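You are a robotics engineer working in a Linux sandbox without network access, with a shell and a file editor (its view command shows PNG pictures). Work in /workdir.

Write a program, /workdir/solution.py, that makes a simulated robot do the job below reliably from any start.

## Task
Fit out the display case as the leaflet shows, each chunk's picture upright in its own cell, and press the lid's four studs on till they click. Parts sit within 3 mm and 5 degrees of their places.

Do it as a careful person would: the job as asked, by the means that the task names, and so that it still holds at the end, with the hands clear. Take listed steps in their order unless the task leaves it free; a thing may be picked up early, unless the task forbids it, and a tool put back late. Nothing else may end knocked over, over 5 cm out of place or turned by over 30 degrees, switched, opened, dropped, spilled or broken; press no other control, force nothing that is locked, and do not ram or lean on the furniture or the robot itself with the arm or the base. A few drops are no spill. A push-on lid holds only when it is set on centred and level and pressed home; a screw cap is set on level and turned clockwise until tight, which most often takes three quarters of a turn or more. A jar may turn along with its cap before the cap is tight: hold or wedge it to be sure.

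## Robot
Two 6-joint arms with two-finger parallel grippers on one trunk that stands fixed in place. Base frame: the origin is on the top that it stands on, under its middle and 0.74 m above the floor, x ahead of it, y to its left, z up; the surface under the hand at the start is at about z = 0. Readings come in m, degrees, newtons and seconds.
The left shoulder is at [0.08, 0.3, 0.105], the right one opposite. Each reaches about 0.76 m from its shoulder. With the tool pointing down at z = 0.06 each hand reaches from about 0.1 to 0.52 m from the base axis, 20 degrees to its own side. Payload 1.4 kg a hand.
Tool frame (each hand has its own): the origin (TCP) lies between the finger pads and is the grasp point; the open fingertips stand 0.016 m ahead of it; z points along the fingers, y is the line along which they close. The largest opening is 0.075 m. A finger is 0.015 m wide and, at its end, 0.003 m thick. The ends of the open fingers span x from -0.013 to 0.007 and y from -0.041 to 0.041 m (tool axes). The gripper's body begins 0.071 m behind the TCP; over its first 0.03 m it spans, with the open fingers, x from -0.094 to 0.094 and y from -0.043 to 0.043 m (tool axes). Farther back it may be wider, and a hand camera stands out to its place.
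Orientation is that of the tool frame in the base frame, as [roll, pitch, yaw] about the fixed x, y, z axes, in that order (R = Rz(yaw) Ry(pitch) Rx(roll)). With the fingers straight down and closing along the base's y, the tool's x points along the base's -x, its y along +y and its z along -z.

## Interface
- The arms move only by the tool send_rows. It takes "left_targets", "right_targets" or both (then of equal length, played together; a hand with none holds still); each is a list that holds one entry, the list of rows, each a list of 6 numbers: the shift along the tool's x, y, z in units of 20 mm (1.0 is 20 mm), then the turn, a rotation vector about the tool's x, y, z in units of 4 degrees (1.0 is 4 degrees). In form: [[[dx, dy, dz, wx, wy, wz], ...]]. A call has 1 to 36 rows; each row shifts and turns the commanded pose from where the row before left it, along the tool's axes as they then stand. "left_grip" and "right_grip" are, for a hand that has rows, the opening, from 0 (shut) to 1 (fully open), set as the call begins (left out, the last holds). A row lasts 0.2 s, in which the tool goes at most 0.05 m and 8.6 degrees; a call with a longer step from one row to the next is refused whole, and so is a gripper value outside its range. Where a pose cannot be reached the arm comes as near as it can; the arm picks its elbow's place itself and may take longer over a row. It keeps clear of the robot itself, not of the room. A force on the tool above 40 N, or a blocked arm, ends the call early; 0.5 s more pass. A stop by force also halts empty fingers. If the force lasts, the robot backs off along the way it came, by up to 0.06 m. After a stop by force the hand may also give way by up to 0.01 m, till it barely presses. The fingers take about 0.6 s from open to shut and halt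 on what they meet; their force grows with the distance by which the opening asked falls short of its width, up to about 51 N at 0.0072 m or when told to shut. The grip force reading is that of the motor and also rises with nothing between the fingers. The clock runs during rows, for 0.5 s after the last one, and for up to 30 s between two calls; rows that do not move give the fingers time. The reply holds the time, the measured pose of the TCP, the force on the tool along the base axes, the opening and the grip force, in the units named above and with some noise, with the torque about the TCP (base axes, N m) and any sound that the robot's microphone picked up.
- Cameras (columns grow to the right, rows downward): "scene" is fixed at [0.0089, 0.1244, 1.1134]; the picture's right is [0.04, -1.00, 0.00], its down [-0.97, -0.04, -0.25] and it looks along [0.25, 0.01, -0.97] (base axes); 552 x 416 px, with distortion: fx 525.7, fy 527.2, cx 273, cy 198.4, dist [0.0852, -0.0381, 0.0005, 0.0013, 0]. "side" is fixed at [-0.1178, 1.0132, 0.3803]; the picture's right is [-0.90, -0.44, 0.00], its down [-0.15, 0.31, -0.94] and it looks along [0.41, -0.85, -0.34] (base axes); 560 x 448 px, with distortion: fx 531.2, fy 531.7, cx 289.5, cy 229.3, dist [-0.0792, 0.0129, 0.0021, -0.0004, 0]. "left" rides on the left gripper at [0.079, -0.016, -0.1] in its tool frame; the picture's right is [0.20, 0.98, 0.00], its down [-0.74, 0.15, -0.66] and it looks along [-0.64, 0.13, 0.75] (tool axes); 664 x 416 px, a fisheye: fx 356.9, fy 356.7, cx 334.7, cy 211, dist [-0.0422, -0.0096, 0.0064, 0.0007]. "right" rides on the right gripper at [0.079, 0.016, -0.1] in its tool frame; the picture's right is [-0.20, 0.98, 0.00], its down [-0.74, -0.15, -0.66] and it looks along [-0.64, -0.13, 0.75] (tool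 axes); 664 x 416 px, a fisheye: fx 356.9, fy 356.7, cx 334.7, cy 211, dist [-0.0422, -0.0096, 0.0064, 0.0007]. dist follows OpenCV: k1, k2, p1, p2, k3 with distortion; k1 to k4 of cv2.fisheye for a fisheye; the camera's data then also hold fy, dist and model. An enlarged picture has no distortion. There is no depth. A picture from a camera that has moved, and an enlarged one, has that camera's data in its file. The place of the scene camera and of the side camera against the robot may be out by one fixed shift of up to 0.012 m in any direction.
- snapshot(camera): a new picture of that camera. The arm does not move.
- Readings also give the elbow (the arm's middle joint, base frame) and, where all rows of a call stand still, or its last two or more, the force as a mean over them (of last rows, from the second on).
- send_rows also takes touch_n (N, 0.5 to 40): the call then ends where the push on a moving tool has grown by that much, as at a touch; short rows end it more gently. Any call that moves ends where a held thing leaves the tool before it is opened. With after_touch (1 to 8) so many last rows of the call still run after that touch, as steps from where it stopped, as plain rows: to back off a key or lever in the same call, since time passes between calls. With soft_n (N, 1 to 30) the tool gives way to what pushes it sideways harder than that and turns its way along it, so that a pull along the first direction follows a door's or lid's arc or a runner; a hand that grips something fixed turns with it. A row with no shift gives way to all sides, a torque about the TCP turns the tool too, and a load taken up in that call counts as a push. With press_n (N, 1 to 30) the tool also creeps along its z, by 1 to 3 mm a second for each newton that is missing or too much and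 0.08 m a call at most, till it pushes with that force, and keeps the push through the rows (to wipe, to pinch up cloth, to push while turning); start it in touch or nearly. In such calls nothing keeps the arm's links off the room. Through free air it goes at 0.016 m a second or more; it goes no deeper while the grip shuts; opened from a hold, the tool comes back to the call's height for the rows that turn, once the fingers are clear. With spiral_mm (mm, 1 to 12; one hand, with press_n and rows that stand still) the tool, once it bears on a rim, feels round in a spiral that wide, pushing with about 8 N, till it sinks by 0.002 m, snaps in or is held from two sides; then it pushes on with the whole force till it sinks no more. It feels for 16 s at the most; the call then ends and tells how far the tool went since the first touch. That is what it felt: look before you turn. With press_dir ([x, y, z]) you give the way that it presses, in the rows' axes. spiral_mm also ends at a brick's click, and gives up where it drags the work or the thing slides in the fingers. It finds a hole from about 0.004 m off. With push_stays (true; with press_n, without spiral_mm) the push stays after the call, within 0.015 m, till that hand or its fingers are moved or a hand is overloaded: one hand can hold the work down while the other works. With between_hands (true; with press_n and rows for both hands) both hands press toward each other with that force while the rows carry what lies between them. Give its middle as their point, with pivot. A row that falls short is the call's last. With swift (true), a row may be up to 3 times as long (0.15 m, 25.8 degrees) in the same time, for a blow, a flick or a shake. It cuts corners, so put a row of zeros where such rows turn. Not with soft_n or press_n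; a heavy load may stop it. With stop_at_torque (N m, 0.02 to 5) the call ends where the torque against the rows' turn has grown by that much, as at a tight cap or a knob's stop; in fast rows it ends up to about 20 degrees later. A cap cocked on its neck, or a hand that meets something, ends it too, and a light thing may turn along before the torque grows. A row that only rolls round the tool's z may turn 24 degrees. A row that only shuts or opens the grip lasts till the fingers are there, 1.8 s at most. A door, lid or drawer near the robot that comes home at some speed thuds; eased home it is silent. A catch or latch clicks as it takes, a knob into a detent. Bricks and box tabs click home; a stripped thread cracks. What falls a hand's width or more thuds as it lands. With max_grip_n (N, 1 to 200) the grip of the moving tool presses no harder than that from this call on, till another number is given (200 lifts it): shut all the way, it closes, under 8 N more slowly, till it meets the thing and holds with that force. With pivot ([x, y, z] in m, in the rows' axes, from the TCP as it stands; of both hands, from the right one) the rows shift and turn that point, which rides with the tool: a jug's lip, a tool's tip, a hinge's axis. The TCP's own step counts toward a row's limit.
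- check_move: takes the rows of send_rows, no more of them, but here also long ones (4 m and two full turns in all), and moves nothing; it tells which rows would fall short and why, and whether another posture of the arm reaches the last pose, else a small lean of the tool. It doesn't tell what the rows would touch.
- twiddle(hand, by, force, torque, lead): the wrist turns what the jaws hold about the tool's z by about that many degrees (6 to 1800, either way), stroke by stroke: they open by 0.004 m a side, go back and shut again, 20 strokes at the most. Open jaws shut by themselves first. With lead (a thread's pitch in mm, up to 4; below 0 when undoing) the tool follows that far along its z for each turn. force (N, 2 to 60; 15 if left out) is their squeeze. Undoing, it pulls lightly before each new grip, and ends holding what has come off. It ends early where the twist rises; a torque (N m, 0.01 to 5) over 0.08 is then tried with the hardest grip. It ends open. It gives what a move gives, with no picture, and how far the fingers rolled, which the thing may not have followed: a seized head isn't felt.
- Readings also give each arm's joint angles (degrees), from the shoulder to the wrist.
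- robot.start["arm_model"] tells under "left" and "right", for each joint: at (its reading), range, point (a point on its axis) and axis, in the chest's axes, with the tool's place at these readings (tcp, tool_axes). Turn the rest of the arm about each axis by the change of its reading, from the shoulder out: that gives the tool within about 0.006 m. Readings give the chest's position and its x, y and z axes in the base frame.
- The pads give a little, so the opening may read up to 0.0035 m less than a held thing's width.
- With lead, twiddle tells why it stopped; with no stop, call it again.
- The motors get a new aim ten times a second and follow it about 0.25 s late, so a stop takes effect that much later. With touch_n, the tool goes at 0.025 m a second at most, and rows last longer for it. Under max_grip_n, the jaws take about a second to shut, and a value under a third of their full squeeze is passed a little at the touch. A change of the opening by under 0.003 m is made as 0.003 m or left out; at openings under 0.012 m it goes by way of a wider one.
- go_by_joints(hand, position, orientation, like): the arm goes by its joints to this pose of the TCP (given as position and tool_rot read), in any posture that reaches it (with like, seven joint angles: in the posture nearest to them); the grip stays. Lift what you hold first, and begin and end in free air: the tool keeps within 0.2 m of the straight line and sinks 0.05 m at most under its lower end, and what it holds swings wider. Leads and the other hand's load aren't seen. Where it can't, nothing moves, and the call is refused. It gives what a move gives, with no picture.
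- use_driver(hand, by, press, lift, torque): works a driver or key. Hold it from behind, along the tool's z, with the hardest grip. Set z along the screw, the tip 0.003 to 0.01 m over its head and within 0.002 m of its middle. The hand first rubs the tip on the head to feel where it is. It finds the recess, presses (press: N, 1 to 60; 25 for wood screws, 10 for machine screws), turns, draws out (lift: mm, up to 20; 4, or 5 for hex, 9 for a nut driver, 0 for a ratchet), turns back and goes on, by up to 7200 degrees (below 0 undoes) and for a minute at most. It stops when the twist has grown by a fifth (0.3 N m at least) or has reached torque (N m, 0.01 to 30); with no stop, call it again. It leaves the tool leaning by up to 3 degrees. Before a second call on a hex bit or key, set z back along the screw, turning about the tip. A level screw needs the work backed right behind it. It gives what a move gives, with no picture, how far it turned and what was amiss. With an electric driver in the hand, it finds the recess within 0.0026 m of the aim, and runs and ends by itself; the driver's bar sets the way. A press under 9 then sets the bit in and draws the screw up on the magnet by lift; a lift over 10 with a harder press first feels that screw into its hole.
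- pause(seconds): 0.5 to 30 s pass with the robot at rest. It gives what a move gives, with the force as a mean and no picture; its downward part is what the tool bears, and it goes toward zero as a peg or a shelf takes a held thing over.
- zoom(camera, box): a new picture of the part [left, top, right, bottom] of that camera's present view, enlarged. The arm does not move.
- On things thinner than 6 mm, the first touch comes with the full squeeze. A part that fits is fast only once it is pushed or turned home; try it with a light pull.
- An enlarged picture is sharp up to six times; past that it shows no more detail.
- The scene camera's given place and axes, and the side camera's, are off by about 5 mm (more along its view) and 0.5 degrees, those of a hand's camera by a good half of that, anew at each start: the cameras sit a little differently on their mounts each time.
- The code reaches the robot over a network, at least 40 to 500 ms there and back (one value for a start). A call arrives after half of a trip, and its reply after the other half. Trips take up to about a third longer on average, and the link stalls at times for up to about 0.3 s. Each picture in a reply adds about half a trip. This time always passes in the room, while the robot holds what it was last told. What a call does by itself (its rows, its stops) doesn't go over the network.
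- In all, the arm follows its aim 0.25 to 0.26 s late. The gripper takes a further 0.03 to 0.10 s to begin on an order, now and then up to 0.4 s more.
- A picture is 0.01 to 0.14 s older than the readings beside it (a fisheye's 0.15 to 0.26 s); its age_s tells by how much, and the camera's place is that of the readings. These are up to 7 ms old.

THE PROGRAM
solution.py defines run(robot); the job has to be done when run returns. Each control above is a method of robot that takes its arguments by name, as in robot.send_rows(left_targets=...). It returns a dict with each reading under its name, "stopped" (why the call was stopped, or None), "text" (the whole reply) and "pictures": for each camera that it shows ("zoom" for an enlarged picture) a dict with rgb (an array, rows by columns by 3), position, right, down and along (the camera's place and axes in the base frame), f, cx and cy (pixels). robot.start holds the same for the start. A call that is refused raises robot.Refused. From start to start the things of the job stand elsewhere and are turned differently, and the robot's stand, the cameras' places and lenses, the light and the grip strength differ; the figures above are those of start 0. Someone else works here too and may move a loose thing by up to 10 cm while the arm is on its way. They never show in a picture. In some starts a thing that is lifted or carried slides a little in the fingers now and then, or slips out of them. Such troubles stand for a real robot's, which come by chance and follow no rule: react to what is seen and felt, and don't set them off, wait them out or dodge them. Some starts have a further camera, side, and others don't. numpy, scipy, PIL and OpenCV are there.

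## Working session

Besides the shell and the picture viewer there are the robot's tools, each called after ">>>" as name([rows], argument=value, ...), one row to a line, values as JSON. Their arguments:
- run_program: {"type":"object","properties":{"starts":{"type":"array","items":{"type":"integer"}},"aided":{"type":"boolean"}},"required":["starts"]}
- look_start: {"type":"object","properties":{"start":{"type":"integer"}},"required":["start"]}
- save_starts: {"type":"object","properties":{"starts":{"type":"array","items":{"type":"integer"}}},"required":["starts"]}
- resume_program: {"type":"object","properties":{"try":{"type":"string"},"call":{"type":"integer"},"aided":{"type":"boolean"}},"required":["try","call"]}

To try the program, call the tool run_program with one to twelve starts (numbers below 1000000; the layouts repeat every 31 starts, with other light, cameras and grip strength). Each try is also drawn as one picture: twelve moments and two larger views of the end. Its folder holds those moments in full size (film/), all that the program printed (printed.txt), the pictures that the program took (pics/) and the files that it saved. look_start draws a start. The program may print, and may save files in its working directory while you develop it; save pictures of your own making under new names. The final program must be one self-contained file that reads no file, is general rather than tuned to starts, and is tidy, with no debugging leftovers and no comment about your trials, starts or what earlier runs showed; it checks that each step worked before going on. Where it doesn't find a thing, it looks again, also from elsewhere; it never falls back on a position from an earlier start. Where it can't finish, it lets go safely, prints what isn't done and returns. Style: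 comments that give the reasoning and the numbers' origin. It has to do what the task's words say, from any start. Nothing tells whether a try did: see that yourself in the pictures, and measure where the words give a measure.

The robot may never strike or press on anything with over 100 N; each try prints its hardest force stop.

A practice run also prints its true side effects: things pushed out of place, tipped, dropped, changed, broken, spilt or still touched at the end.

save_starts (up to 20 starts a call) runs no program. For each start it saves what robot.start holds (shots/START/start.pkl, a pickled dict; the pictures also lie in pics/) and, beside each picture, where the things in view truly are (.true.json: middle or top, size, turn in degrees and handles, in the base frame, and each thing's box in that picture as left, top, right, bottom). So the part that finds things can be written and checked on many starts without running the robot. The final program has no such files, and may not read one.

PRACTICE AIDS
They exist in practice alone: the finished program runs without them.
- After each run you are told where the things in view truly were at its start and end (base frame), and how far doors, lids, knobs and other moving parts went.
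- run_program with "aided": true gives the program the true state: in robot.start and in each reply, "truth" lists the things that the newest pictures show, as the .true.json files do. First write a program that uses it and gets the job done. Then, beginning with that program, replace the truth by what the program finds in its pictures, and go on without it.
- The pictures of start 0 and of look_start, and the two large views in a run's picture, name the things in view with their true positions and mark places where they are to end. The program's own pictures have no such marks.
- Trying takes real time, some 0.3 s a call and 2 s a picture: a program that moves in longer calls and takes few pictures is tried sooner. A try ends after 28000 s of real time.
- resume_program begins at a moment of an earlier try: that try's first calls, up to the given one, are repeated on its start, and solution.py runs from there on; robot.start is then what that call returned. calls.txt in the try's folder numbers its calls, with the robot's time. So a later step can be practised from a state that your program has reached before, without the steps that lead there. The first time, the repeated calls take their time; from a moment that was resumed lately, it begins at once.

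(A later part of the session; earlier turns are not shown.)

```bash
cd /workdir && cat src/70_room.py
```

```text
# ---------------------------------------------------------------- the room: looking, and keeping clear

class Thing(Frame):
    """A thing on the table. How it is searched for: stencil, the height and reach of that, the grid's
    pitch, the turns to try, and the share of its outline that must show for it to count as seen."""

    stencil, level, reach, pitch, yaws, enough = None, 0.0, 0.2, 5 * MM, (0.0,), 0.55
    vague = 1.2         # how far off the stencil's best place may be, in pitches
    least = 20          # with fewer edge points, a find may be a stretch of some other thing
    lie = upright = None
    favour = 0.05       # the lead in that share that it is given for being upright
    handled = False     # once it has been handled, it may lie in any way and on anything

    def __init__(self, belief, name, shape):
        super().__init__(belief, belief, np.eye(4), np.eye(6))
        self.name, self.shape, self.known, self.in_doubt = name, shape, False, False

    def rest_at(self, T, shift, angle, lie=None):
        """Believe it to rest at about T. If that is on the mat, its height and lean are certain."""
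        if lie:
            self.lie, self.shape = lie, lie.shape
        height, lean = 0.2 * MM, 0.001
        if carry(T, self.shape.corners)[:, 2].min() > MM or np.abs(T[2, :3]).max() < np.cos(DEG):
            across = np.sqrt(self.shape.radius ** 2 - (self.shape.high - self.shape.middle) ** 2)
            height, lean = 5 * MM, np.minimum(8 * MM / across, (3 if self.lie is self.upright else 10) * DEG)
        self.reset(self.belief, T, in_own_axes(T, spread([shift, shift, height], [0, 0, angle])) + spread(0, lean))

    def guesses(self, picture, area):
        return sweep(picture, self.stencil, self.level, self.reach, self.pitch, self.yaws, area)

    def homes(self):
        """Poses in or on other things where it may have stayed."""
        return []

    def confirm(self, picture):
        """Settle what its outline leaves open."""

    def surroundings(self):
        return self.T[:2, 3] + np.array([[-1], [1]]) * (0.15 + self.reach)


class Case(Thing):
    stencil, level, yaws, least = staticmethod(case_stencil), RIM, np.arange(0, 180, 4) * DEG, 120
    enough = 0.5

    def guesses(self, picture, area):
        """From above it looks the same either way round, so its front is taken to face as it did."""
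        return [T if T[:3, 0] @ self.T[:3, 0] > 0 else T @ HALF_TURN for T in super().guesses(picture, area)]


class Rack(Thing):
    stencil, level, pitch, yaws, enough = staticmethod(rack_stencil), 0.0325, 4 * MM, np.arange(0, 360, 5) * DEG, 0.5
    least = 60

    def guesses(self, picture, area):
        """But for the long divider's ends, it looks the same the other way round."""
        for T in super().guesses(picture, area):
            yield from (T, T @ standing(0, RACK_SEATS[3][1, 3], np.pi))


class Pin(Thing):
    least = 10


class Leaflet(Thing):
    stencil, reach, yaws, enough, vague = staticmethod(leaflet_stencil), 0.25, np.arange(-40, 41, 2) * DEG, 0.7, 4

    def guesses(self, picture, area):
        """The foot of the back wall looks much the same, but has no mat beyond its ends."""
        back = mat_bounds(picture)[1, 0]
        return [T for T in super().guesses(picture, area) if T[0, 3] < back - 0.05]


# The robot's own fixed parts: each arm's foot plate with the space over it that the robot refuses
# to enter, each arm's column, and the camera mast between them.
FIXTURES = [(Shape([(box((-40, 40), (-102, 102), (0, 4)), HIDING), (box((-27, 27), (-95, 95), (0, 45)), HIDING),
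                    (np.vstack([circle(0.036, z, 12) for z in (0, 0.06)]), HIDING),
                    (np.vstack([circle(0.056, z, 12) for z in (0.06, 0.145)]), HIDING)]), standing(*base[:2]))
            for base in BASES.values()]
FIXTURES += [(Shape([(np.vstack([circle(0.052, z, 12) for z in (0, 0.06)]), HIDING)]), np.eye(4))]
MAST = Shape([(box((-250, 35), (-32, 32), (0, 800)), HIDING)]), np.eye(4)       # it leans back within this
FOLDED = np.array([-55, 146, 25, 0, 0]) * DEG       # all joints but the swing: low and short, so it hides little


def lookouts():
    """Postures from which a hand's camera overlooks the table, either aslant or straight down."""
    postures = []
    for reach in 0.18, 0.27, 0.36:
        q = joints_for("left", pose(BASES["left"] + [reach, 0, 0.03], about(1, np.pi)))
        for swing, wrist in itertools.product(range(-130, 131, 13), [(0, 0), (0, 90), (0, -90), (-30, 90), (30, -90)]):
            postures.append(np.r_[swing * DEG, q[1:4], np.radians(wrist)])
    return np.array(postures)


LOOKOUTS = lookouts()


class Room:
    def __init__(self, robot):
        self.robot, self.belief = robot, Belief()
        self.arms = [Arm(robot, side, self.belief) for side in BASES]
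        self.lenses = {name: Picture(robot.start["pictures"][name], name) for name in ("scene", *BASES)}
        self.cameras = {arm.side: arm.camera for arm in self.arms}
        self.cameras["scene"] = Frame(self.belief, self.belief, self.lenses["scene"].T, spread([0.007, 0.007, 0.01], 0.6 * DEG))
        self.things, self.mat = [], None

    # ---- pictures

    def picture(self, camera, box=None):
        if box is None:
            result = Picture(self.robot.snapshot(camera=camera)["pictures"][camera], camera)
        else:
            result = Picture(self.robot.zoom(camera=camera, box=[int(v) for v in box])["pictures"]["zoom"], camera)
        result.T = self.cameras[camera].T
        trace("picture", result)
        return result

    def close_up(self, camera, points):
        """A picture enlarged to these points of the room, as far as they are in view."""
        lens = self.lenses[camera]
        uv = lens.project(carry(inverse(self.cameras[camera].T), points)).reshape(-1, 2)
        size = np.array([lens.width, lens.height])
        low, high = np.clip(uv.min(0) - 12, 0, size), np.clip(uv.max(0) + 12, 0, size)
        return self.picture(camera, np.r_[low, high] if (high - low > 20).all() else None)

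    def sharp_scene(self):
        whole = self.picture("scene")
        size = np.array([whole.width, whole.height])
        boxes = [np.r_[np.maximum(size * cell // 3 - 6, 0), np.minimum(size * (cell + 1) // 3 + 6, size)]
                 for cell in np.array(list(np.ndindex(3, 3)))]
        return mosaic(whole, [self.picture("scene", box) for box in boxes])

    def calibrate_camera(self, arm):
        """Find how a hand's camera sits from where it sees the open fingers."""
        guess, J = self.belief.between(arm.camera, arm)
        fit = fit_edges(self.lenses[arm.side], FingerOutline(arm.gap), guess, J @ self.belief.cov @ J.T)
        if fit.share > 0.4:
            self.belief.learn(J, fit, spread(0.15 * MM, 0.15 * DEG))

    # ---- measuring and finding

    def solids(self, without=(), arms=()):
        return (FIXTURES + [(thing.shape, thing.T) for thing in self.things if thing.known and thing not in without] +
                [solid for arm in arms for solid in arm.solids()])

    def hidden(self, camera, points, solids):
        view = inverse(self.cameras[camera].T)
        X = carry(view, points)
        return cast([(shape, view @ T) for shape, T in solids], unit(X))[0] < np.linalg.norm(X, axis=1)

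    def hand_of(self, frame):
        while frame is not self.belief and frame not in self.arms:
            frame = frame.parent
        return frame

    def fit(self, thing, picture, cov):
        """Fit a thing about where it is believed to be. What stands or rides with it shifts along with it."""
        view = inverse(self.cameras[picture.camera].T)
        guess = view @ thing.T
        along = [other for other in self.things
                 if other.known and other is not thing and self.hand_of(other) is self.hand_of(thing)]
        fixed = [(shape, view @ T) for shape, T in self.solids(along + [thing], self.arms * picture.shows_arms)]
        along = [(other.shape, inverse(thing.T) @ other.T) for other in along]
        fit = thing.shape.fit(picture, guess, cov + spread(0.05 * MM, 0.02 * DEG),
                              lambda T: fixed + [(shape, T @ offset) for shape, offset in along])
        trace("fit", thing, [picture], guess, cov, fit, fixed + [(shape, fit.T @ offset) for shape, offset in along])
        return fit

    def doubt(self, thing, fit, picture):
        """The error that a fit has however good it looks. Blur and my sizes misplace an edge a little,
        which in a small thing makes a large error of distance and tilt."""
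        eye = inverse(fit.T)[:3, 3] - thing.shape.middle
        share = 0.001 + (0.05 * MM + thing.shape.smear * length(eye) / picture.focal[0]) / thing.shape.high[0]
        return spread(0.1 * MM, share * np.array([2, 2, 0.5])) + np.pad(np.outer(eye, eye) * share ** 2, (0, 3))

    def measure(self, thing, picture, *slacks):
        """Refine a thing's pose from a picture; False if it is not seen. It may have moved by the first slack or,
        if that gives no good fit, by the next; the arm may then also be further off than was thought."""
        camera, tried = self.cameras[picture.camera], []
        _, J = self.belief.between(camera, thing)
        arms = [arm for arm in self.arms if (arm is camera.parent) != (arm is self.hand_of(thing))]
        astray = sum(J[:, arm.span][:, :6] @ J[:, arm.span][:, :6].T for arm in arms)
        for k, slack in enumerate(slacks):
            fit = self.fit(thing, picture, 2 * J @ self.belief.cov @ J.T + slack + astray * ((0.2 + 0.6 * k) * DEG) ** 2)
            tried.append((fit.share * (fit.count >= thing.least / 2) - 0.07 * k, k, fit))
            if max(tried)[0] > thing.enough + 0.2:
                break
        share, k, fit = max(tried)
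        if share < thing.enough:
            return False
        doubt = self.doubt(thing, fit, picture)
        self.belief.loosen(thing, slacks[k])
        for arm, angle in itertools.product(arms, (0.1, 0.2, 0.3, 0.5)):
            if self.belief.surprise(J, fit, doubt) > 3.5:
                trace("surprise", self.belief.surprise(J, fit, doubt))
                arm.loosen(angle * DEG)
        trace("measured", self, thing, camera, fit, doubt)
        self.belief.learn(J, fit, doubt)
        return True

    def let_down(self, thing, shape, T):
        """The pose in which a thing of this shape, let down level from over T, comes to rest on what is under it."""
        middle, level = carry(T, shape.middle) * [1, 1, 0], np.arange(0, 0.06, 0.5 * MM)
        foot = (shape.spread_points(0.85) - shape.middle) @ T[:3, :3].T * [1, 1, 0]
        columns, heights = middle + foot[:, None] + level[:, None] * UP, np.zeros(len(foot))
        for other, place in self.solids([thing])[len(FIXTURES):]:
            heights = np.maximum(heights, (level * (other.clearance(place, columns) <= 0)).max(1))
        steepest = 0.6 if shape.radius > 0.05 else 0
        *slope, height = linprog([0, 0, 1], -(foot + UP), -heights, bounds=[(-steepest, steepest)] * 2 + [(0, 1)]).x
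        return pose(middle + height * UP, turn(np.arctan([slope[1], -slope[0], 0]))) @ shifted(T, -middle)

    def rests(self, thing, shape, T, eye):
        """A thing that seems to lie on the mat at T may also lie nearer to the eye, on top of something."""
        sight, rests = eye - carry(T, shape.middle), [T]
        for height in 0, RIM:
            for _ in range(2):
                rest = self.let_down(thing, shape, shifted(T, sight * [1, 1, 0] * height / sight[2]))
                height = (carry(rest, shape.middle) - carry(T, shape.middle))[2]
            if all(np.abs(rest - earlier).max() > 0.006 for earlier in rests):
                rests.append(rest)
        core, others = shape.spread_points(0.6), self.solids([thing])[len(FIXTURES):]
        return [rest for rest in rests if all(other.clearance(place, carry(rest, core)).min() > -MM for other, place in others)]

    def on_mat(self, T):
        return ((T[:2, 3] > self.mat[0]) & (T[:2, 3] < self.mat[1] + 0.03)).all()

    def guesses(self, thing, picture, area):
        """Where a picture may show a thing: each time a picture to judge by, a pose, a lie and how vague the turn is."""

        def enlarged(T):
            if not thing.handled or picture.camera != "scene":
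                return picture
            return self.close_up("scene", carry(T, thing.shape.corners)[:, None] + box((-30, 30), (-30, 30), (0, 20)))

        def best(count, spots, others):         # leaving out what is just a detail of one of the others
            behind = ((T, picture.on_level(picture.pixel([T[:3, 3] + thing.level * UP]), 5 * MM)) for T in spots)
            return itertools.islice((T for T, point in behind if self.on_mat(T) and not self.hidden(picture.camera, point, others)[0]), count)

        narrow, small = np.ptp(thing.shape.corners[:, 1]) < 0.05, thing.shape.radius < 0.05
        others = self.solids([thing], self.arms * picture.shows_arms)
        for T in [*thing.homes(), *best(2 if thing.handled else 6, thing.guesses(picture, area), others if narrow else [])]:
            yield enlarged(T), T, thing.upright, 3 * DEG
        if thing.handled:
            parts = self.solids([other for other in self.things if other is thing or not other.lie], self.arms)
            for spot in best(3, thing.fallen_spots(picture, area), parts if small else []):
                view = enlarged(spot)
                for T, lie, vague in thing.lies_at(spot):
                    yield from ((view, rest, lie, vague) for rest in self.rests(thing, lie.shape, T, picture.T[:3, 3]))

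    def choose(self, thing, guesses):
        """Believe a thing to lie as in that of these guesses which fits its picture best; False if none fits."""
        before, tried = (thing.parent, thing.local, thing.lie, thing.shape, self.belief.cov.copy()), []
        for picture, guess, lie, vague in guesses:
            camera = self.cameras[picture.camera]
            thing.rest_at(guess, 0.1, 1.0, lie)
            G, J = self.belief.between(camera, thing)
            ray = unit(inverse(G)[:3, 3])       # the guess tells the direction in which it lies, and its turn
            told = np.pad(np.eye(3) - np.outer(ray, ray), (0, 3)) / (thing.vague * thing.pitch) ** 2
            told[3:, 3:] = np.outer(guess[2, :3], guess[2, :3]) / vague ** 2
            fit = self.fit(thing, picture, np.linalg.inv(np.linalg.inv(J @ self.belief.cov @ J.T) + told))
            if fit.share >= thing.enough and fit.count >= thing.least and self.on_mat(camera.T @ fit.T):
                merit = fit.count / (fit.count / fit.share + 2 * thing.least * thing.handled)      # a few points prove little
                tried.append((merit + thing.favour * (lie is thing.upright), len(tried), picture, guess, lie, J, fit))
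            else:
                tried.append((0, len(tried)))
            if len(tried) % 2 == 0 and max(tried)[0] > thing.enough + thing.favour + 0.15 and not thing.handled:
                break
        if not tried or not max(tried)[0]:
            thing.parent, thing.local, thing.lie, thing.shape, self.belief.cov = before
            return False
        _, _, picture, guess, lie, J, fit = max(tried)
        thing.rest_at(guess, 0.1, 1.0, lie)
        self.belief.learn(J, fit, self.doubt(thing, fit, picture))
        thing.known, thing.in_doubt, picture.T = True, thing.handled, camera.T
        thing.confirm(picture)
        trace("found", self, thing)
        return True

    def find(self, thing, picture, area=TABLE):
        """Search a picture for a thing that lies somewhere on the table."""
        picture.T = self.cameras[picture.camera].T
        return self.choose(thing, list(self.guesses(thing, picture, area)))

    # ---- keeping clear

    def clearance(self, arm, q, gap, load=None, without=(), beside=None):
        """For each row of joint angles, the least distance of the arm from anything else. load is (thing, its pose
        in the hand); the things in without do not count; beside lists solids to go by instead of the other arm's."""
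        balls = hand_balls(arm.side, gap)
        if load:
            thing, held = load
            points = np.vstack([thing.shape.corners[::1 + len(thing.shape.corners) // 24], thing.shape.edges[::5, :3]])
            balls = np.vstack([balls, np.c_[carry(held, points), np.zeros(len(points))]])
            without = [*without, thing]
        T = tool_pose(arm.side, q)
        hand = balls[:, :3] @ T[:, :3, :3].transpose(0, 2, 1) + T[:, None, :3, 3]
        limbs, thickness = limb_balls(arm.side, q)
        points, radii = np.concatenate([hand, limbs[:, 2:]], 1), np.r_[balls[:, 3], thickness[2:]]
        # The table, and the walls that stand along the mat's far and right edges.
        room = np.minimum(points[..., 2], np.minimum(self.mat[1, 0] - points[..., 0], points[..., 1] - self.mat[0, 1]) - 0.01)
        for shape, place in [MAST] + self.solids(without) + (self.other(arm).solids() if beside is None else beside):
            room = np.minimum(room, shape.clearance(place, points) - shape.berth)
        own = np.linalg.norm(hand[:, :, None] - limbs[:, None, :4], axis=3) - thickness[:4] - balls[:, 3:]
        return np.minimum((room - radii).min(1), own.min((1, 2)) - 0.01)

    def route(self, arm, goal, gap):
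        """A clear path of joint angles: straight if that will do, else by the shortest detour among many tried."""
        load = arm.load and (arm.load, arm.load.local)
        start, rng = arm.joints, np.random.default_rng(0)
        ends = self.clearance(arm, np.array([start, goal]), gap, load)
        lifted = joints_for(arm.side, tool_pose(arm.side, np.array([start, goal])) + pose(0.04 * UP) - np.eye(4))
        routes = [[], list(lifted), [np.r_[start[0], FOLDED]], [np.r_[goal[0], FOLDED]],
                  [np.r_[start[0], FOLDED], np.r_[goal[0], FOLDED]]]
        for size in np.linspace(0.1, 0.9, 120):
            corners = start + np.outer(np.sort(rng.random(2)), goal - start)
            routes.append(corners + rng.standard_normal(6) * size * [0.4, 0.6, 0.6, 0.6, 0, 0.6])
            corners[:, 1:4] = LOOKOUTS[rng.integers(len(LOOKOUTS)), 1:4]        # drawn in, with the hand hanging down
            routes.append(corners + rng.standard_normal((2, 6)) * size * [0.2, 0.1, 0.1, 0.1, 0, 1.0])
        routes = [np.array([start, *corners, goal]) for corners in routes
                  if all(((q > LOWEST + 0.04) & (q < HIGHEST - 0.04)).all() and q[2] > 0.5 for q in corners)]
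        for corners in sorted(routes, key=lambda r: np.linalg.norm(np.diff(r, axis=0), axis=1).sum()):
            path = np.vstack([np.linspace(a, b, int(np.abs(b - a).max() / (3 * DEG)) + 3) for a, b in zip(corners, corners[1:])])
            # Two centimetres of room, but near either end no more than there is at that end.
            from_ends = np.abs(path[:, None] - [start, goal]).max(2)
            needed = np.minimum(0.02, (ends - 2 * MM + 0.03 * from_ends).min(1))
            if (self.clearance(arm, path, gap, load) >= needed).all():
                return path
        arm.shunned.append(goal)
        raise Setback(f"no clear way for the {arm.side} arm")

    def other(self, arm):
        return self.arms[arm is self.arms[0]]

    def make_way(self, arm, goal):
        """Have the other arm folded away, well clear of where this one is to go."""
        other, there = self.other(arm), arm.solids(goal)
        folded = np.abs(other.q[1:] - FOLDED).max() < 0.2
        if not other.load and (not folded or self.clearance(other, other.joints[None], other.gap, beside=there)[0] < 0.03):
            self.park(other, clear_of=there)

    def may_go(self, arm, *poses):
        self.make_way(arm, joints_for(arm.side, poses[0]))
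        return arm.allows(*poses)

    def travel(self, arm, goal, gap=None):
        self.make_way(arm, goal)
        arm.follow(self.route(arm, goal, max(arm.gap, gap or 0)), gap=gap)

    def park(self, arm, keep_in_view=None, clear_of=()):
        """Fold an arm away, swung to where it hides the fewest of these points from the scene camera."""
        outward = np.sign(BASES[arm.side][1])
        postures = np.array([np.r_[swing * outward * DEG, FOLDED] for swing in (10, 0, -15, 40, -35, 70, 100, 130)])
        room = self.clearance(arm, postures, arm.gap, beside=[*self.other(arm).solids(), *clear_of])
        postures = postures[room >= min(0.03, room.max())]
        if keep_in_view is not None:
            postures = sorted(postures, key=lambda q: self.hidden("scene", keep_in_view, arm.solids(q)).sum())
        for posture in postures:
            if np.abs(arm.joints - posture).max() < 0.1:
                return
            with contextlib.suppress(Setback):
                return arm.follow(self.route(arm, posture, arm.gap))
        raise Setback(f"no room to fold the {arm.side} arm")

    def look_from_elsewhere(self, points, facing=None, arms=None):
        """Bring a hand's camera to where it sees most of these points (of faces with these normals).
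        Gives its picture and which points it shows; no picture if none can be seen."""
        views = []
        for arm in arms or self.arms:
            postures = LOOKOUTS[self.clearance(arm, LOOKOUTS, arm.gap, beside=[]) > 0.025]
            hand = [(hand_shape(WIDEST), inverse(arm.camera.local))]
            for q, T in zip(postures, tool_pose(arm.side, postures) @ arm.camera.local):
                X, toward = carry(inverse(T), points), unit(T[:3, 3] - points)
                distance = np.linalg.norm(X, axis=1)
                square = (toward * (UP if facing is None else facing)).sum(1)
                shows = self.lenses[arm.side].inside(self.lenses[arm.side].project(X), 30) & (square > 0.4) & (distance < 0.42)
                shows[shows] = np.isinf(cast(hand, unit(X[shows]))[0])
                views.append(((shows * (1 + square - distance)).sum(), arm, q, shows))
        for worth, arm, q, shows in sorted(views, key=lambda view: -view[0])[:5]:
            if worth > 0:
                with contextlib.suppress(Setback):
                    self.travel(arm, q, None if arm.load else WIDEST)
                    return self.picture(arm.side), shows
        return None, None

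    def overview(self):
        """A sharp picture of the whole table, put together from two postures of the arms so that they hide little."""
        first = self.sharp_scene()
        if self.mat is None:
            self.mat = mat_bounds(first)
        arms = [solid for arm in self.arms for solid in arm.solids()]
        points, _, shows = from_above(first, 0, 0.02, self.mat)
        unseen = points[shows][self.hidden("scene", points[shows], arms)]
        for arm in self.arms:
            self.park(arm, unseen)
        second = self.sharp_scene()
        pixels = np.stack(np.meshgrid(np.arange(0, first.width, 8), np.arange(0, first.height, 8)), -1)
        ground = first.on_level(pixels.reshape(-1, 2), 0)
        covered = self.hidden("scene", ground, [solid for arm in self.arms for solid in arm.solids()])
        covered = cv2.dilate(np.float32(covered).reshape(pixels.shape[:2]), np.ones((5, 5)))
        covered *= ~self.hidden("scene", ground, arms).reshape(covered.shape)
        blend = cv2.resize(cv2.blur(covered, (3, 3)), (first.width, first.height))[..., None]
        second.rgb, second.shows_arms = second.rgb + blend * (first.rgb - second.rgb), False
        trace("overview", self, second)
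        return second
```

```bash
cd /workdir && cat src/80_parts.py src/65_arm.py
```

```text
# ---------------------------------------------------------------- the parts and the ways to hold them

HALF_TURN = standing(0, 0, np.pi)
BOTH_WAYS = [(0, 0), (180, 0)]


def grip_set(yaws, tilts, tip_height, contact=(-0.5, 10.5), offsets=(0,)):
    """Tool poses over the spot where a part lies, and a cost for each; yaws are (degrees, cost) pairs. The hand only ever
    tilts about the line along which it closes, so the pads stay upright. The pads' point contact (x, z in mm) lies over
    the part's middle, or by an offset nearer the camera; the fingers' lowest corner is at tip_height."""
    grips, costs = [], []
    for (yaw, cost), tilt, offset in itertools.product(yaws, tilts, offsets):
        R = about(1, np.pi - tilt * DEG)
        lowest = min((R @ [x, 0, 15.5])[2] for x in (FINGER_EDGE, -5.5))
        place = np.array([-offset - (R @ [contact[0], 0, contact[1]])[0], 0, tip_height - lowest]) * MM
        grips.append(standing(0, 0, yaw * DEG) @ pose(place, R))
        costs.append(cost + (tilt / 22) ** 2 + abs(abs(offset) - abs(offsets[0])) / 50)
    return np.array(grips), np.array(costs)


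def taking_over(held, grips):
    """The cost of each of these grips, on a part that the other hand holds with the grip held, for being near that hand."""
    balls = hand_balls("left", 0.03)
    points = balls[:, :3] @ grips[:, :3, :3].transpose(0, 2, 1) + grips[:, None, :3, 3]
    room = (hand_shape(0.044).clearance(held, points) - balls[:, 3]).min(1)
    return np.where(room > 8 * MM, 2 * np.maximum(1 - room / 0.03, 0), np.inf)


class Lie:
    """A way in which a part may lie: turned by R and showing this shape. grips are tool poses in the part's frame,
    width is the range of what the fingers then close on, and opening what they come with."""

    def __init__(self, shape, width, opening, grips, costs, R=np.eye(3)):
        self.shape, self.width, self.opening, self.costs, self.T = shape, width, opening, costs, shape.resting(R)
        self.grips = inverse(self.T) @ grips


class Tipped(Lie):
    """A round part on its side (90 degrees) or on its head (180)."""

    def __init__(self, shape, angle, width, opening):
        R, yaws = about(1, angle * DEG), [(yaw, 0) for yaw in range(0, 360, 30 if angle == 180 else 180)]
        tip_height = carry(shape.resting(R), shape.middle)[2] / MM - 6.2
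        super().__init__(shape, width, opening, *grip_set(yaws, range(-35, 56, 5), tip_height, (1, 12.5)), R)

    def rolled(self, grip):
        """The hand can tilt over by 75 degrees without meeting the table; let go so, the part topples on to its next face."""
        ways = [self.shape.resting(self.T[:3, :3] @ turn(angle * DEG * grip[:3, 1])) for angle in (-75, 75)]
        return min(ways, key=lambda T: 2 * lean_of(T) - lean_of(T @ grip))

    def can_roll(self, grip):
        T = self.rolled(grip) @ grip
        return -36 < np.arctan2(-T[2, 0], -T[2, 2]) / DEG < 51


class Part(Thing):
    """A thing to be fitted. seats are its allowed poses on its site, the case or a pin; depth is how far it goes straight
    down into them. gives tells how far closing fingers may shift it (mm) and turn it about each axis (degrees)."""

    symmetric, gives, tolerance = True, (1.0, 0.7, 0.7, 1.0), np.array([6, 6, 9]) * MM

    def __init__(self, name, site, seat):
        super().__init__(site.belief, name, self.upright.shape)
        self.site, self.seat, self.lie, self.fitted, self.clicked = site, seat, self.upright, False, False

    @property
    def seats(self):
        return [self.seat, self.seat @ HALF_TURN][:1 + self.symmetric]

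    def homes(self):
        return [self.site.T @ self.seat] * self.handled

    def settle_in(self, planned):
        """Closing fingers draw a part to their middle and may turn it a little."""
        self.local = shifted(self.local, [0, -carry(self.local, self.shape.middle)[1], 0])
        self.loosen(self.gives[0] * MM, np.array(self.gives[1:]) * DEG)

    def correct(self, change):
        turns = not isinstance(self.shape, Turned)      # a round part's turn is mine to choose
        super().correct(change * [1, 1, 1, 1, 1, turns])


def divider_lies(shape, tip_height, offset, flat_shape, flat_offsets):
    """A divider is held by its faces. When it lies flat it can only be taken by its edges, beside its notches."""
    by_faces = grip_set(BOTH_WAYS, range(-30, 36, 5), tip_height, offsets=[offset])
    by_edges = grip_set(BOTH_WAYS, range(-20, 21, 10), 0.6, (0.7, 13), np.outer(flat_offsets, [1, -1]).ravel())
    return Lie(shape, (3 * MM, 8 * MM), 0.02, *by_faces), Lie(flat_shape, (0.025, 0.031), 0.044, *by_edges, about(0, np.pi / 2))


class Divider(Part):
    depth, enough, pitch, vague, yaws = 0.036, 0.45, 3 * MM, 2, np.arange(0, 180, 3) * DEG

    def __init__(self, name, case, seat, rack, groove):
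        super().__init__(name, case, seat)
        self.rack, self.groove, self.reach = rack, groove, self.shape.high[0] + 0.015
        self.reset(rack, groove, spread([1.0 * MM, 0.3 * MM, 0.3 * MM], [1.0 * DEG, 0.1 * DEG, 0.2 * DEG]))

    def homes(self):
        return super().homes() + [self.rack.T @ self.groove]

    def slats(self, picture, area, half_width, level):
        stencil = functools.partial(slat_stencil, self.shape.high[0] / MM, half_width)
        return sweep(picture, stencil, level, self.reach, self.pitch, self.yaws, area)

    def guesses(self, picture, area):
        return self.slats(picture, area, 4, DIVIDER_HEIGHT)

    def fallen_spots(self, picture, area):
        return self.slats(picture, area, 13, 6 * MM)

    def lies_at(self, spot):
        return [(spot @ way @ self.flat.T, self.flat, 2 * DEG) for way in (np.eye(4), HALF_TURN)]

    def settle_in(self, planned):
        super().settle_in(planned)
        if self.lie is self.upright:        # its faces lie on the pads
            self.assume(self.parent, planned, [0.1, 0.3 * MM, 0.1], [0.5 * DEG, 1.0, 0.3 * DEG])
        else:
            self.loosen(0, [4 * DEG, DEG, DEG])


class LongDivider(Divider):
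    # Held between the middle notch and the next.
    upright, flat = divider_lies(LONG_DIVIDER, 12, -18, LONG_FLAT, (22, 48, 92, 120))


class ShortDivider(Divider):
    # Held off its middle, so that the fingers end up beside the long divider.
    upright, flat = divider_lies(SHORT_DIVIDER, 14, 27, SHORT_FLAT, (30, 15, 52))


class RoundPart(Part):
    def fallen_spots(self, picture, area):
        return Thing.guesses(self, picture, area)

    def lies_at(self, spot):
        return [(spot, self.upright, 1.0), (spot @ self.on_head.T, self.on_head, 1.0)] + [
            (spot @ standing(0, 0, yaw * DEG) @ self.on_side.T, self.on_side, 15 * DEG) for yaw in range(0, 360, 45)]


class ChunkPart(RoundPart):
    stencil, level, reach, pitch, enough, symmetric = staticmethod(chunk_stencil), 0.01, 0.027, 3 * MM, 0.45, False
    depth, gives, tolerance = 0.036, (1.5, 1.5, 1.5, 7.0), np.array([1.9, 1.9, 5]) * MM
    on_side, on_head = (Tipped(LUMP, angle, (0.025, 0.039), 0.054) for angle in (90, 180))
    favour = 1.0        # if its picture shows, that settles it

    def __init__(self, colour, case, seat):
        # Its flattest sides are those above and below the picture.
        grips = grip_set(BOTH_WAYS + [(90, 0.5), (270, 0.5)], range(-30, 51, 5), 4, (-2.5, 8))
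        self.upright = Lie(Chunk(colour), (0.025, 0.039), 0.052, *grips)
        super().__init__(f"{colour} chunk", case, seat)

    def guesses(self, picture, area):
        return [standing(*picture.on_level(uv, CHUNK_HEIGHT)[:2], yaw)
                for _, colour, uv, yaw in chunks_in(picture, *area.ravel()) if colour == self.upright.shape.colour]

    def fallen_spots(self, picture, area):
        """Among other things it is no lump on the mat, but its picture may show."""
        near = inverse(picture.T) @ standing(*self.T[:2, 3])
        T, _ = self.upright.shape.search(picture, near, 0.13, np.arange(0, 360, 12) * DEG)
        return [picture.T @ T] + super().fallen_spots(picture, area)

    def confirm(self, picture):
        """On its side, its outline is the same either way round; the end that faces the camera is painted or not."""
        if self.lie is self.on_side:
            near_end = CHUNK_HEIGHT * ((inverse(self.T) @ picture.T)[2, 3] > CHUNK_HEIGHT / 2)
            tints = tint(picture.sample(picture.pixel(carry(self.T, level_grid(8, MM, near_end)))))
            if (length(tints.std((0, 1))) > 0.18) != (near_end > 0):
                self.rest_at(self.T @ pose(CHUNK_HEIGHT * UP, about(0, np.pi)), 3 * MM, 5 * DEG)


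class LidPart(Part):
    stencil, level, reach, pitch, enough, depth = staticmethod(brass_stencil), 0.0135, 0.024, 2 * MM, 0.4, 0.03
    upright = Lie(LID, (0.017, 0.024), 0.04, *grip_set([(yaw, 0) for yaw in range(0, 360, 30)], range(-10, 41, 5), 7))

    def guesses(self, picture, area):
        for knob in super().guesses(picture, area):
            yaw, haze = lid_yaw(picture, knob[:3, 3])
            if haze > 0.2:
                yield knob @ standing(0, 0, yaw)

    fallen_spots = guesses

    def lies_at(self, spot):
        return [(spot, self.upright, 3 * DEG)]


class Stud(RoundPart):
    stencil, level, reach, pitch, enough, depth = staticmethod(brass_stencil), 0.008, 0.024, 2 * MM, 0.45, 0.02
    upright = Lie(STUD, (0.012, 0.018), 0.032, *grip_set([(yaw, 0) for yaw in range(0, 360, 15)], range(-30, 56, 5), 4))
    on_side, on_head = (Tipped(STUD, angle, (0.012, 0.018), 0.032) for angle in (90, 180))

    @property
    def seats(self):
        return [self.seat @ standing(0, 0, yaw * DEG) for yaw in range(0, 360, 15)]


# ---------------------------------------------------------------- moving an arm

CARRY_HEIGHT = 0.105        # of the tool: a held part then passes 2 cm or more over the case and its lid


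class Setback(Exception):
    """A step did not go as planned."""


def over(T, rise):
    """Where the tool waits before it goes to T: straight up by rise, then back along its own axis."""
    back = np.maximum(CARRY_HEIGHT - T[..., 2, 3] - rise, 0.015)
    result = T.copy()
    result[..., :3, 3] += rise * UP - back[..., None] * T[..., :3, 2]
    return result


class Arm:
    """Takes true poses and sends the commands that lead there. The true joint angles are the read
    ones plus a fixed offset, a sag in step with the joint's load, and the gears' play."""

    OFFSET_SD = np.array([1.2, 1.2, 1.2, 1.5, 2.0, 2.0]) * DEG
    SAG, SAG_SD = np.array([0, 0.04, 0.3, 0.6, 0.5, 0]) * DEG, np.array([0, 0.08, 0.15, 0.3, 0.4, 0]) * DEG   # per N m
    PLAY_SD = np.array([0.12, 0.05, 0.06, 0.12, 0.16, 0.13]) * DEG
    ROW = np.repeat([0.02, 4 * DEG], 3)         # the units of send_rows

    def __init__(self, robot, side, belief):
        self.robot, self.side, self.belief = robot, side, belief
        self.error = np.array([np.zeros(6), self.SAG, np.zeros(6)])
        belief.admit(self, np.diag(np.r_[self.OFFSET_SD, self.SAG_SD, self.PLAY_SD] ** 2))
        self.camera = Frame(belief, self, MOUNTS[side], spread([1.5 * MM, 1.5 * MM, 4 * MM], 0.35 * DEG))
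        self.q, self.load, self.clicks, self.shunned = None, None, 0, []
        self.take(robot.start)
        self.command = self.reading

    def take(self, reply):
        roll, pitch, yaw = np.array(reply[self.side + "_tool_rot"]) * DEG
        self.reading = pose(reply[self.side + "_position"], about(2, yaw) @ about(1, pitch) @ about(0, roll))
        self.gap, self.reply = reply[self.side + "_finger_gap"], reply
        self.clicks += "snap" in str(reply.get("heard")) or "click" in str(reply.get("heard"))
        q = joints_for(self.side, self.reading, beyond=1.0)
        if self.q is not None:      # a joint that moves by more than its play may come to rest anywhere in it
            moved = np.abs(q - self.q)
            keep = np.exp(-0.02 - moved / (0.5 * DEG))
            self.error[2] *= keep
            drift = (0.08 * DEG) ** 2 * moved
            self.belief.loosen(self, np.diag(np.r_[drift, np.zeros(6), (1 - keep ** 2) * self.PLAY_SD ** 2]),
                               np.r_[np.ones(12), keep])
        self.q = q

    def has_lost_load(self):
        return self.load is not None and self.gap < self.load.lie.width[0] - 2 * MM

    def loosen(self, angle):
        self.belief.loosen(self, np.diag(np.r_[np.full(6, angle ** 2), np.zeros(12)]))

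    def loads(self, q):
        """Gravity's torque on each joint, less that of a middling posture; the masses are rough guesses."""
        near = q + np.vstack([np.zeros(6), 1e-5 * np.eye(6)])
        height = skeleton(self.side, near)[..., 2] @ [0.65, 1.1, 0.9, 0.4]
        height += tool_pose(self.side, near)[:, 2] @ [-0.0445, 0, -0.09, 1]
        return 9.81 * (height[0] - height[1:]) / 1e-5 - [0, 7.4, 5.6, 0, 0, 0]

    def misreading(self, q):
        return self.error[0] + self.error[1] * self.loads(q) + self.error[2]

    @property
    def joints(self):
        return self.q + self.misreading(self.q)

    @property
    def T(self):
        return tool_pose(self.side, self.joints)

    def locate(self):
        T, *near = tool_pose(self.side, self.joints + np.vstack([np.zeros(6), 1e-4 * np.eye(6)]))
        each = np.array([as_six(inverse(T) @ N) for N in near]).T / 1e-4
        J = np.zeros((6, len(self.belief.cov)))
        J[:, self.span] = np.c_[each, each * self.loads(self.q), each]
        return T, J

    def correct(self, change):
        self.error += change.reshape(3, 6)

    def strain(self, T):
        """How near to its limits the arm is at these poses; infinite where it cannot get there."""
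        q = joints_for(self.side, T) - self.error[0]
        spare = np.minimum(q - LOWEST, HIGHEST - q).min(-1)
        slack = (UPPER_ARM + FOREARM) * (1 - np.cos((q[..., 2] - FOREARM_BEND) / 2))
        cost = (np.maximum([1.2 - spare / (9 * DEG), 3 - spare / DEG, 2 - slack / 0.016], 0) ** 2).sum(0)
        for posture in self.shunned:
            cost = cost + 6 * np.exp(-np.abs(q + self.error[0] - posture).max(-1) / (5 * DEG))
        return np.where((spare > 0) & (slack > 3 * MM), cost, np.inf)

    def allows(self, *poses):
        """Ask if the robot would go to those of these poses that lie near its own body, from which it keeps
        further than I do. Shun any that it would not."""
        for T in poses:
            if min(length(T[:2, 3] - place[:2]) for place in [*BASES.values(), 0 * UP]) > 0.19:
                continue
            q = joints_for(self.side, T)
            row = as_six(inverse(self.command) @ self.commands_for([q])[0]) / self.ROW
            if "no clear posture" in self.robot.check_move(**{self.side + "_targets": [[row.tolist()]]})["text"]:
                trace("refused", self.side, q / DEG)
                self.shunned.append(q)
                return False
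        return True

    def solids(self, q=None):
        """The arm as (shape, pose) pairs, to tell what it hides and what it stands in the way of."""
        q = self.joints if q is None else q
        cube = block((-1, 1), (-1, 1), (-1, 1)) @ about(2, -q[0])
        lumps = [centre + cube * radius for centre, radius in zip(*limb_balls(self.side, q))]
        limbs = [[BASES[self.side] + 0.04 * cube, lumps[2]], lumps[3:7], lumps[6:]]
        return [(Shape([(np.vstack(limb), HIDING) for limb in limbs]), np.eye(4)),
                (hand_shape(round(self.gap, 3)), tool_pose(self.side, q))]

    def send(self, commands, gap=None, **options):
        """Run through these commanded poses, one row each. Tells why the robot stopped early, if it did."""
        if gap is not None:
            options[self.side + "_grip"] = float(np.clip(gap / WIDEST, 0, 1))
        for first in range(0, len(commands), 36):
            rows = []
            for T in commands[first:first + 36]:
                rows.append((as_six(inverse(self.command) @ T) / self.ROW).tolist())
                self.command = T
            self.take(self.robot.send_rows(**{self.side + "_targets": [rows]}, **options))
            trace("send", self.side, len(rows), options, self.reply)
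            if self.reply["stopped"] or "press_n" in options:
                self.command = self.reading
                return self.reply["stopped"]
        return None

    def commands_for(self, path):
        return tool_pose(self.side, np.array([q - self.misreading(q) for q in path]))

    def commands_near(self, poses):
        """Commands for true poses close by, which keep the strain that the joints are under now."""
        here, *commands = self.commands_for(joints_for(self.side, np.array([self.T, *poses]), beyond=1.0))
        return [advanced(T, apart(here, self.command)) for T in commands]

    def commands_along(self, path, step, rest=2):
        """Rows along a fine path of true joint angles, easing in and out, with some still rows at the end."""
        poses = self.commands_for(path)
        lag = apart(poses[0], self.command)
        changes = np.array([apart(A, B) for A, B in zip(poses, poses[1:])])
        effort = np.maximum(np.linalg.norm(changes[:, :3], axis=1) / step, np.linalg.norm(changes[:, 3:], axis=1) / (7 * DEG))
        effort = np.r_[0, np.cumsum(effort + 1e-9)]
        count = int(effort[-1] + 2.0)
        pace = np.minimum(np.minimum(np.arange(count) + 1, count - np.arange(count)), 2.5)
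        commands = []
        for done in np.cumsum(pace) / pace.sum():
            at = np.interp(done * effort[-1], effort, np.arange(len(poses)))
            k = min(int(at), len(changes) - 1)
            commands.append(advanced(poses[k], (at - k) * changes[k] + (1 - done) * lag))
        return commands + commands[-1:] * rest

    def straight(self, *goals):
        """Joint angles along straight lines of the tool through these poses."""
        corners = [self.T, *goals]
        poses = [advanced(A, share * apart(A, B)) for A, B in zip(corners, goals) for share in np.linspace(0, 1, 6)]
        if np.isnan(joints_for(self.side, goals[-1])).any():
            raise Setback("out of reach")
        return joints_for(self.side, np.array(poses), beyond=1.0)

    def follow(self, path, step=0.04, gap=None, free=True):
        """Go along a path that should meet nothing; free: it ends touching nothing, too."""
        stopped = self.send(self.commands_along(path, step), gap)
        short = length(apart(self.reading, self.command)[:3])
        if free or short > 0.02:
            self.command = self.reading         # from here on, steps count from where the arm came to rest
        if stopped or short > 0.02:
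            self.shunned.append(path[-1])
            raise Setback(f"the {self.side} arm was held up")

    def move(self, *goals, step=0.015, gap=None, free=True):
        self.follow(self.straight(*goals), step, gap, free)

    def withdraw(self, rise):
        """Go straight up and then back along the tool; near the arm's limits, a little inward or outward too."""
        inward = unit((BASES[self.side] - self.T[:3, 3]) * [1, 1, 0])
        aside = np.array([0, 0.015, -0.015, 0.03, -0.03, 0.05])
        goals = np.array([shifted(over(self.T, rise), far * inward) for far in aside])
        self.move(shifted(self.T, rise * UP), goals[np.argmin(self.strain(goals) + 300 * np.abs(aside))], step=0.012)

    def settle(self, goal, gap=None):
        """Go to a nearby pose exactly. Friction leaves a joint up to a third of a degree off its
        command; a shiver that dies away brings it to the middle of that band."""
        commands = self.commands_along(self.straight(goal), 0.015, rest=0)
        q = joints_for(self.side, commands[-1])
        swing = np.linspace(0.6, 0.1, 10) * (-1) ** np.arange(10) * DEG
        shiver = tool_pose(self.side, q + np.outer(swing, [1, 0.7, -1, 1, 1, 1]))
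        if self.send(commands + list(shiver) + commands[-1:] * 2, gap):
            raise Setback(f"the {self.side} arm was held up")
        self.command = self.reading

    def grip(self, gap, **options):
        self.send([self.command] * 5, gap, **options)
```

```bash
cd /workdir && cat src/60_belief.py exp/trace.py exp/e5.py exp/e9.py ev.sh sm.sh lg.sh ed.py
```

```text
# ---------------------------------------------------------------- what is believed about the room

class Belief:
    """One Kalman filter over all that is uncertain: the cameras' seats, the errors of the arms'
    readings and the things' poses. A picture of one thing so improves the aim at all others.
    It also serves as the room's own frame."""

    def __init__(self):
        self.cov, self.members = np.zeros((0, 0)), []

    def admit(self, member, cov):
        member.span = slice(len(self.cov), len(self.cov) + len(cov))
        self.cov = np.pad(self.cov, (0, len(cov)))
        self.members.append(member)
        self.loosen(member, cov)

    def loosen(self, member, cov, keep=1.0):
        """Keep that share of what was known of a member, and add this much uncertainty."""
        keep = np.ones(len(cov)) * keep
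        self.cov[member.span] *= keep[:, None]
        self.cov[:, member.span] *= keep
        self.cov[member.span, member.span] += cov

    def locate(self):
        return np.eye(4), np.zeros((6, len(self.cov)))

    def between(self, a, b):
        """Pose of b in the frame of a, and how it changes with the filter's state."""
        (A, Ja), (B, Jb) = a.locate(), b.locate()
        G = inverse(A) @ B
        return G, Jb - adjoint(inverse(G)) @ Ja

    def surprise(self, J, fit, floor):
        """By how many standard deviations a fit would shift the belief."""
        own = J @ self.cov @ J.T
        pull = np.linalg.solve(np.eye(6) + fit.information @ (own + floor), fit.pull)
        return np.sqrt(abs(pull @ own @ pull))

    def learn(self, J, fit, floor):
        """Take in a fit; floor is the error that the models and lenses leave however good it looks."""
        damping = np.linalg.inv(np.eye(6) + fit.information @ (J @ self.cov @ J.T + floor))
        gain = self.cov @ J.T @ damping
        change = gain @ fit.pull
        self.cov = self.cov - gain @ fit.information @ J @ self.cov
        self.cov = (self.cov + self.cov.T) / 2
        for member in self.members:
            member.correct(change[member.span])


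class Frame:
    """A roughly known pose that rides on a parent: the room, a hand or another thing."""

    def __init__(self, belief, parent, local, cov):
        self.belief, self.parent, self.local = belief, parent, local
        belief.admit(self, cov)

    @property
    def T(self):
        return self.locate()[0]

    def locate(self):
        T, J = self.parent.locate()
        J = adjoint(inverse(self.local)) @ J
        J[:, self.span] += np.eye(6)
        return T @ self.local, J

    def correct(self, change):
        self.local = self.local @ nudge(change)

    def loosen(self, shift, angle):
        self.belief.loosen(self, spread(shift, angle))

    def assume(self, frame, T, shift, angle):
        """Take it as known, to within so much, that it lies at pose T in another frame."""
        (believed, J), information = self.belief.between(frame, self), np.linalg.inv(spread(shift, angle))
        self.belief.learn(J, Fit(T, None, information, information @ as_six(inverse(believed) @ T)), 0)

    def reset(self, parent, local, cov):
        self.parent, self.local = parent, local
        self.belief.loosen(self, cov, keep=0.0)

    def ride_on(self, parent):
        self.local, J = self.belief.between(parent, self)
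        self.parent = parent
        change = np.eye(len(self.belief.cov))
        change[self.span] = J
        self.belief.cov = change @ self.belief.cov @ change.T


import pickle, time, os
np.set_printoptions(precision=2, suppress=True, linewidth=250)
U_=np.r_[[MM]*3,[DEG]*3]
_st={'n':0,'t0':time.time(),'calls':0,'pics':[]}
def log(*a):
    with open('log.txt','a') as f: print('%4d %3d'%(time.time()-_st['t0'],_st['calls']),*a,file=f)
def trace(kind,*a):
    if kind=='send':
        side,n,opt,r=a; _st['calls']+=1; _st['truth']=r.get('truth',_st.get('truth'))
        extra=[l for l in r['text'].split('\n') if not l.startswith(('left_','right_','clock','chest','left joints','right joints'))]
        log('  send',side[0],n,{k:(round(v,2) if isinstance(v,float) else v) for k,v in opt.items() if k!='press_dir'},np.array(r[side+'_position'])/MM,'F',r.get(side+'_mean force',r[side+'_contact_force']),'gap',r[side+'_finger_gap'],r['stopped'] or '',*extra)
    elif kind=='overview':
        job,m=a; d=dict(m.__dict__); d['rgb']=np.clip(m.rgb,0,255).astype('uint8')
        pickle.dump({'start':job.robot.start,'q':[x.q for x in job.arms],'mos':d,'mat':job.mat},open('over.pkl','wb'))
    elif kind=='setback':
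        dump(a[1])
        import traceback; log('SETBACK#%d'%_st['dumps'],a[0],'@',' '.join(f.name for f in traceback.extract_tb(__import__('sys').exc_info()[2])[1:]))
    elif kind=='left':
        job,part,seat=a; t=''
        c=tr('disp'); key=part.name[:5] if part not in job.studs+[job.lid] else 'press' if part in job.studs else 'clear'
        key='red' if key.startswith('red') else key
        if c and tr(key):
            C=standing(*c[0][0][:2],c[0][1]*DEG)@inverse(job.case.T)@part.site.T@seat; b=min(tr(key),key=lambda x:length(x[0]-C[:3,3]))
            t='TRUE %s yaw %.0f tilt %s'%((carry(inverse(C),b[0])/MM).round(1),(b[1]-yaw_of(C)/DEG+90)%180-90,b[2])
        log('LEFT',part.name,(as_six(inverse(seat)@inverse(part.site.T)@part.T)/U_).round(1),'max %.1f'%(np.abs(job.off_seat(part,seat)).max()/MM),t)
    elif kind=='found':
        job,t=a
        if t.handled: log('FOUND',t.name,[k for k in ('upright','flat','on_side','on_head') if getattr(t,k,0) is t.lie],carry(t.T,t.shape.middle)/MM,'z',t.T[:3,2],'x',t.T[:3,0],'TRUE',sorted(tr(t.name[:3] if t not in job.studs else 'press'),key=lambda x:length(x[0]-t.T[:3,3]))[:1])
    elif kind=='measured':
        job,thing,cam,fit,doubt=a; arm=cam.parent
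        if arm in job.arms:
            with open('meas.pkl','ab') as f: pickle.dump(dict(n=_st['n'],name=thing.name,side=arm.side,q=arm.q,load=arm.load and arm.load.name,held=job.hand_of(thing) is arm,parent=getattr(thing.parent,'name',None),G=fit.T,info=fit.information,pull=fit.pull,guess=inverse(cam.T)@thing.T,doubt=doubt,T=thing.T,cam=cam.local,err=arm.error.copy(),truth=_st.get('truth'),share=fit.share,F=arm.reply[arm.side+'_contact_force']),f)
    elif kind=='picture':
        _st['calls']+=1; a[0].n=len(_st['pics']); _st['pics'].append(0)
    elif kind=='fit':
        thing,pics,guess,cov,fit,others=a; _st['n']+=1
        log('  fit#%d'%_st['n'],thing.name,pics[0].camera,len(pics),'share %.2f n %d'%(fit.share,fit.count),'d',as_six(inverse(guess)@fit.T)/U_,'sd',np.sqrt(np.diag(fit.cov))/U_)
        ims=[]
        for pic in pics:
            im=np.ascontiguousarray((255*(np.clip(pic.rgb[...,::-1],0,255)/255)**0.75).astype('uint8'))
            for T,col in ((guess,(0,0,255)),(fit.T,(0,255,255))):
                if isinstance(thing.shape,Chunk): X=np.vstack([circle(.0135,.019,30),line((-.007,-.0106,.019),(.007,-.0106,.019),2*MM)[:,:3]])
                else: X=thing.shape.outline(pic,T,others)[0] if T is fit.T else thing.shape.corners
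                for uv in pic.project(carry(T,X)): cv2.circle(im,tuple(np.int32(np.clip(uv,-1e4,1e4)*16)),9,col,-1,cv2.LINE_AA,4)
            if pic.width>700:
                c=np.clip(pic.project(fit.T[:3,3]).astype(int)-[300,220],0,[pic.width-600,pic.height-440]); im=im[c[1]:c[1]+440,c[0]:c[0]+600]
            ims.append(cv2.imencode('.jpg',im,[1,88])[1])
        with open('fits.pkl','ab') as f: pickle.dump((_st['n'],thing.name,ims,[getattr(p,'n',0) if p.width<700 else -1 for p in pics],guess,fit.T,cov,[({k:getattr(getattr(s,'knob',s),k) for k in ('faces','materials','middle','radius')} if s is not LID else None,T) for s,T in others if length(carry(T,s.middle)-fit.T[:3,3])<s.radius+thing.shape.radius+.15],fit.share),f)
    else: log(kind,*a)
def dump(job):
    M=job.belief.members; idx=lambda m: None if m is None else -1 if m is job.belief else M.index(m)
    S=[{k:(idx(v) if k in('parent','load') else v) for k,v in m.__dict__.items() if k in('parent','load','local','error','q','gap','known','fitted','command','reading','handled','shunned')} for m in M]
    for s,m in zip(S,M):
        if getattr(m,'lie',None): s['lie_name']=[k for k in ('upright','flat','on_side','on_head') if getattr(m,k,0) is m.lie][0]
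    _st['dumps']=_st.get('dumps',0)+1
    pickle.dump({'S':S,'cov':job.belief.cov,'mat':job.mat,'truth':_st.get('truth')},open('state%d.pkl'%_st['dumps'],'wb'))
def tr(name): return [(t['centre'],t['yaw'],t['tilt']) for t in _st['truth'] or [] if t['name'].startswith(name)]
import traceback
_run=run
def run(robot):
    try: _run(robot); log('DONE')
    except Exception: log(traceback.format_exc())
# forced slips of dividers
import traceback
_send=Arm.send; _rng=np.random.default_rng(int(time.time()*1000)%100000); _arm={'left':0}
def send(self,commands,gap=None,**o):
    if _arm['left']>0 and self.load and self.load.lie is self.load.upright and gap is None and not o:
        if len(commands)>=_arm['left']:
            k=_arm['left']; _arm['left']=0
            _send(self,commands[:k]); log('DROP',self.load.name,self.T[:3,3])
            _send(self,commands[k:k+3] or [self.command]*3,self.gap+0.007); _send(self,[self.command]*4,0.0); self.command=self.reading
            return 'dropped'
        _arm['left']-=len(commands)
    return _send(self,commands,gap,**o)
Arm.send=send
def run(robot):
    try:
        job=Job(robot); job.persist(job.survey); job.persist(job.find_front)
        for part in PARTS(job):
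            _arm['left']=int(_rng.integers(4,30))
            job.persist(job.install,part)
        log('DONE')
    except Exception: log(traceback.format_exc())
PARTS=lambda job: job.dividers
#!/bin/bash
for d in runs/$1*; do echo "== $d $(tail -2 $d/log.txt | tr '\n' ' ' | sed 's/.*  *\([0-9]* DONE\)/\1/' | cut -c1-120)"; grep -h "DROP\|SETB\|dragged\|heard\|stopped in${2:+\\|$2}" $d/log.txt | sed 's/  */ /g; s/^ *[0-9]* //; s/send \(.\) .*gap [0-9.]*/\1/; s/; the commanded.*//; s/ install place//; s/divider//; s/\(\.[0-9]\)[0-9]\([] ]\)/\1\2/g; s/ x \[[^]]*\]//' | awk '{k=$0; sub(/^ *[0-9]+ (SETBACK#[0-9]+)?/,"",k); if(k!=p && !(p~/DROP/ && k~/held up|thud/) && k!~/^ *. heard: thud *$/)print; if(k!~/thud/)p=k}' | cut -c1-140 | head -${3:-25}; done
#!/bin/bash
# sm.sh run-prefix : setbacks etc.
for d in runs/$1*; do echo "== $d $(tail -1 $d/log.txt | cut -c1-100)"; grep -h "SETBACK\|heard\|Error\|DONE\|stopped in${2:+\\|$2}" $d/log.txt | sed 's/  */ /g; s/send \(.\) .*gap [0-9.]*/\1/; s/; the commanded.*//; s/(the readings.*//' | cut -c1-150 | awk '{k=$0; sub(/^ *[0-9]+ [0-9]+ (SETBACK#[0-9]+)?/,"",k); if(k!=p)print; p=k}' | head -${3:-25}; done
#!/bin/bash
# lg.sh run from-pattern [n]
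sed -n "/$2/,\$p" runs/$1/log.txt | grep -v "in hand\|^ *[~^]*$\|^    [a-z]" | sed 's/ sd .*//; s/  */ /g; s/_grip//' | cut -c1-${4:-170} | head -${3:-60}
def sub(p,*pairs):
    p='/workdir/src/'+p if '/' not in p else p
    import glob; p=glob.glob(p+'*')[0]; s=open(p).read()
    for a,b in zip(pairs[::2],pairs[1::2]):
        assert s.count(a)==1,(s.count(a),a)
        s=s.replace(a,b)
    open(p,'w').write(s)
```

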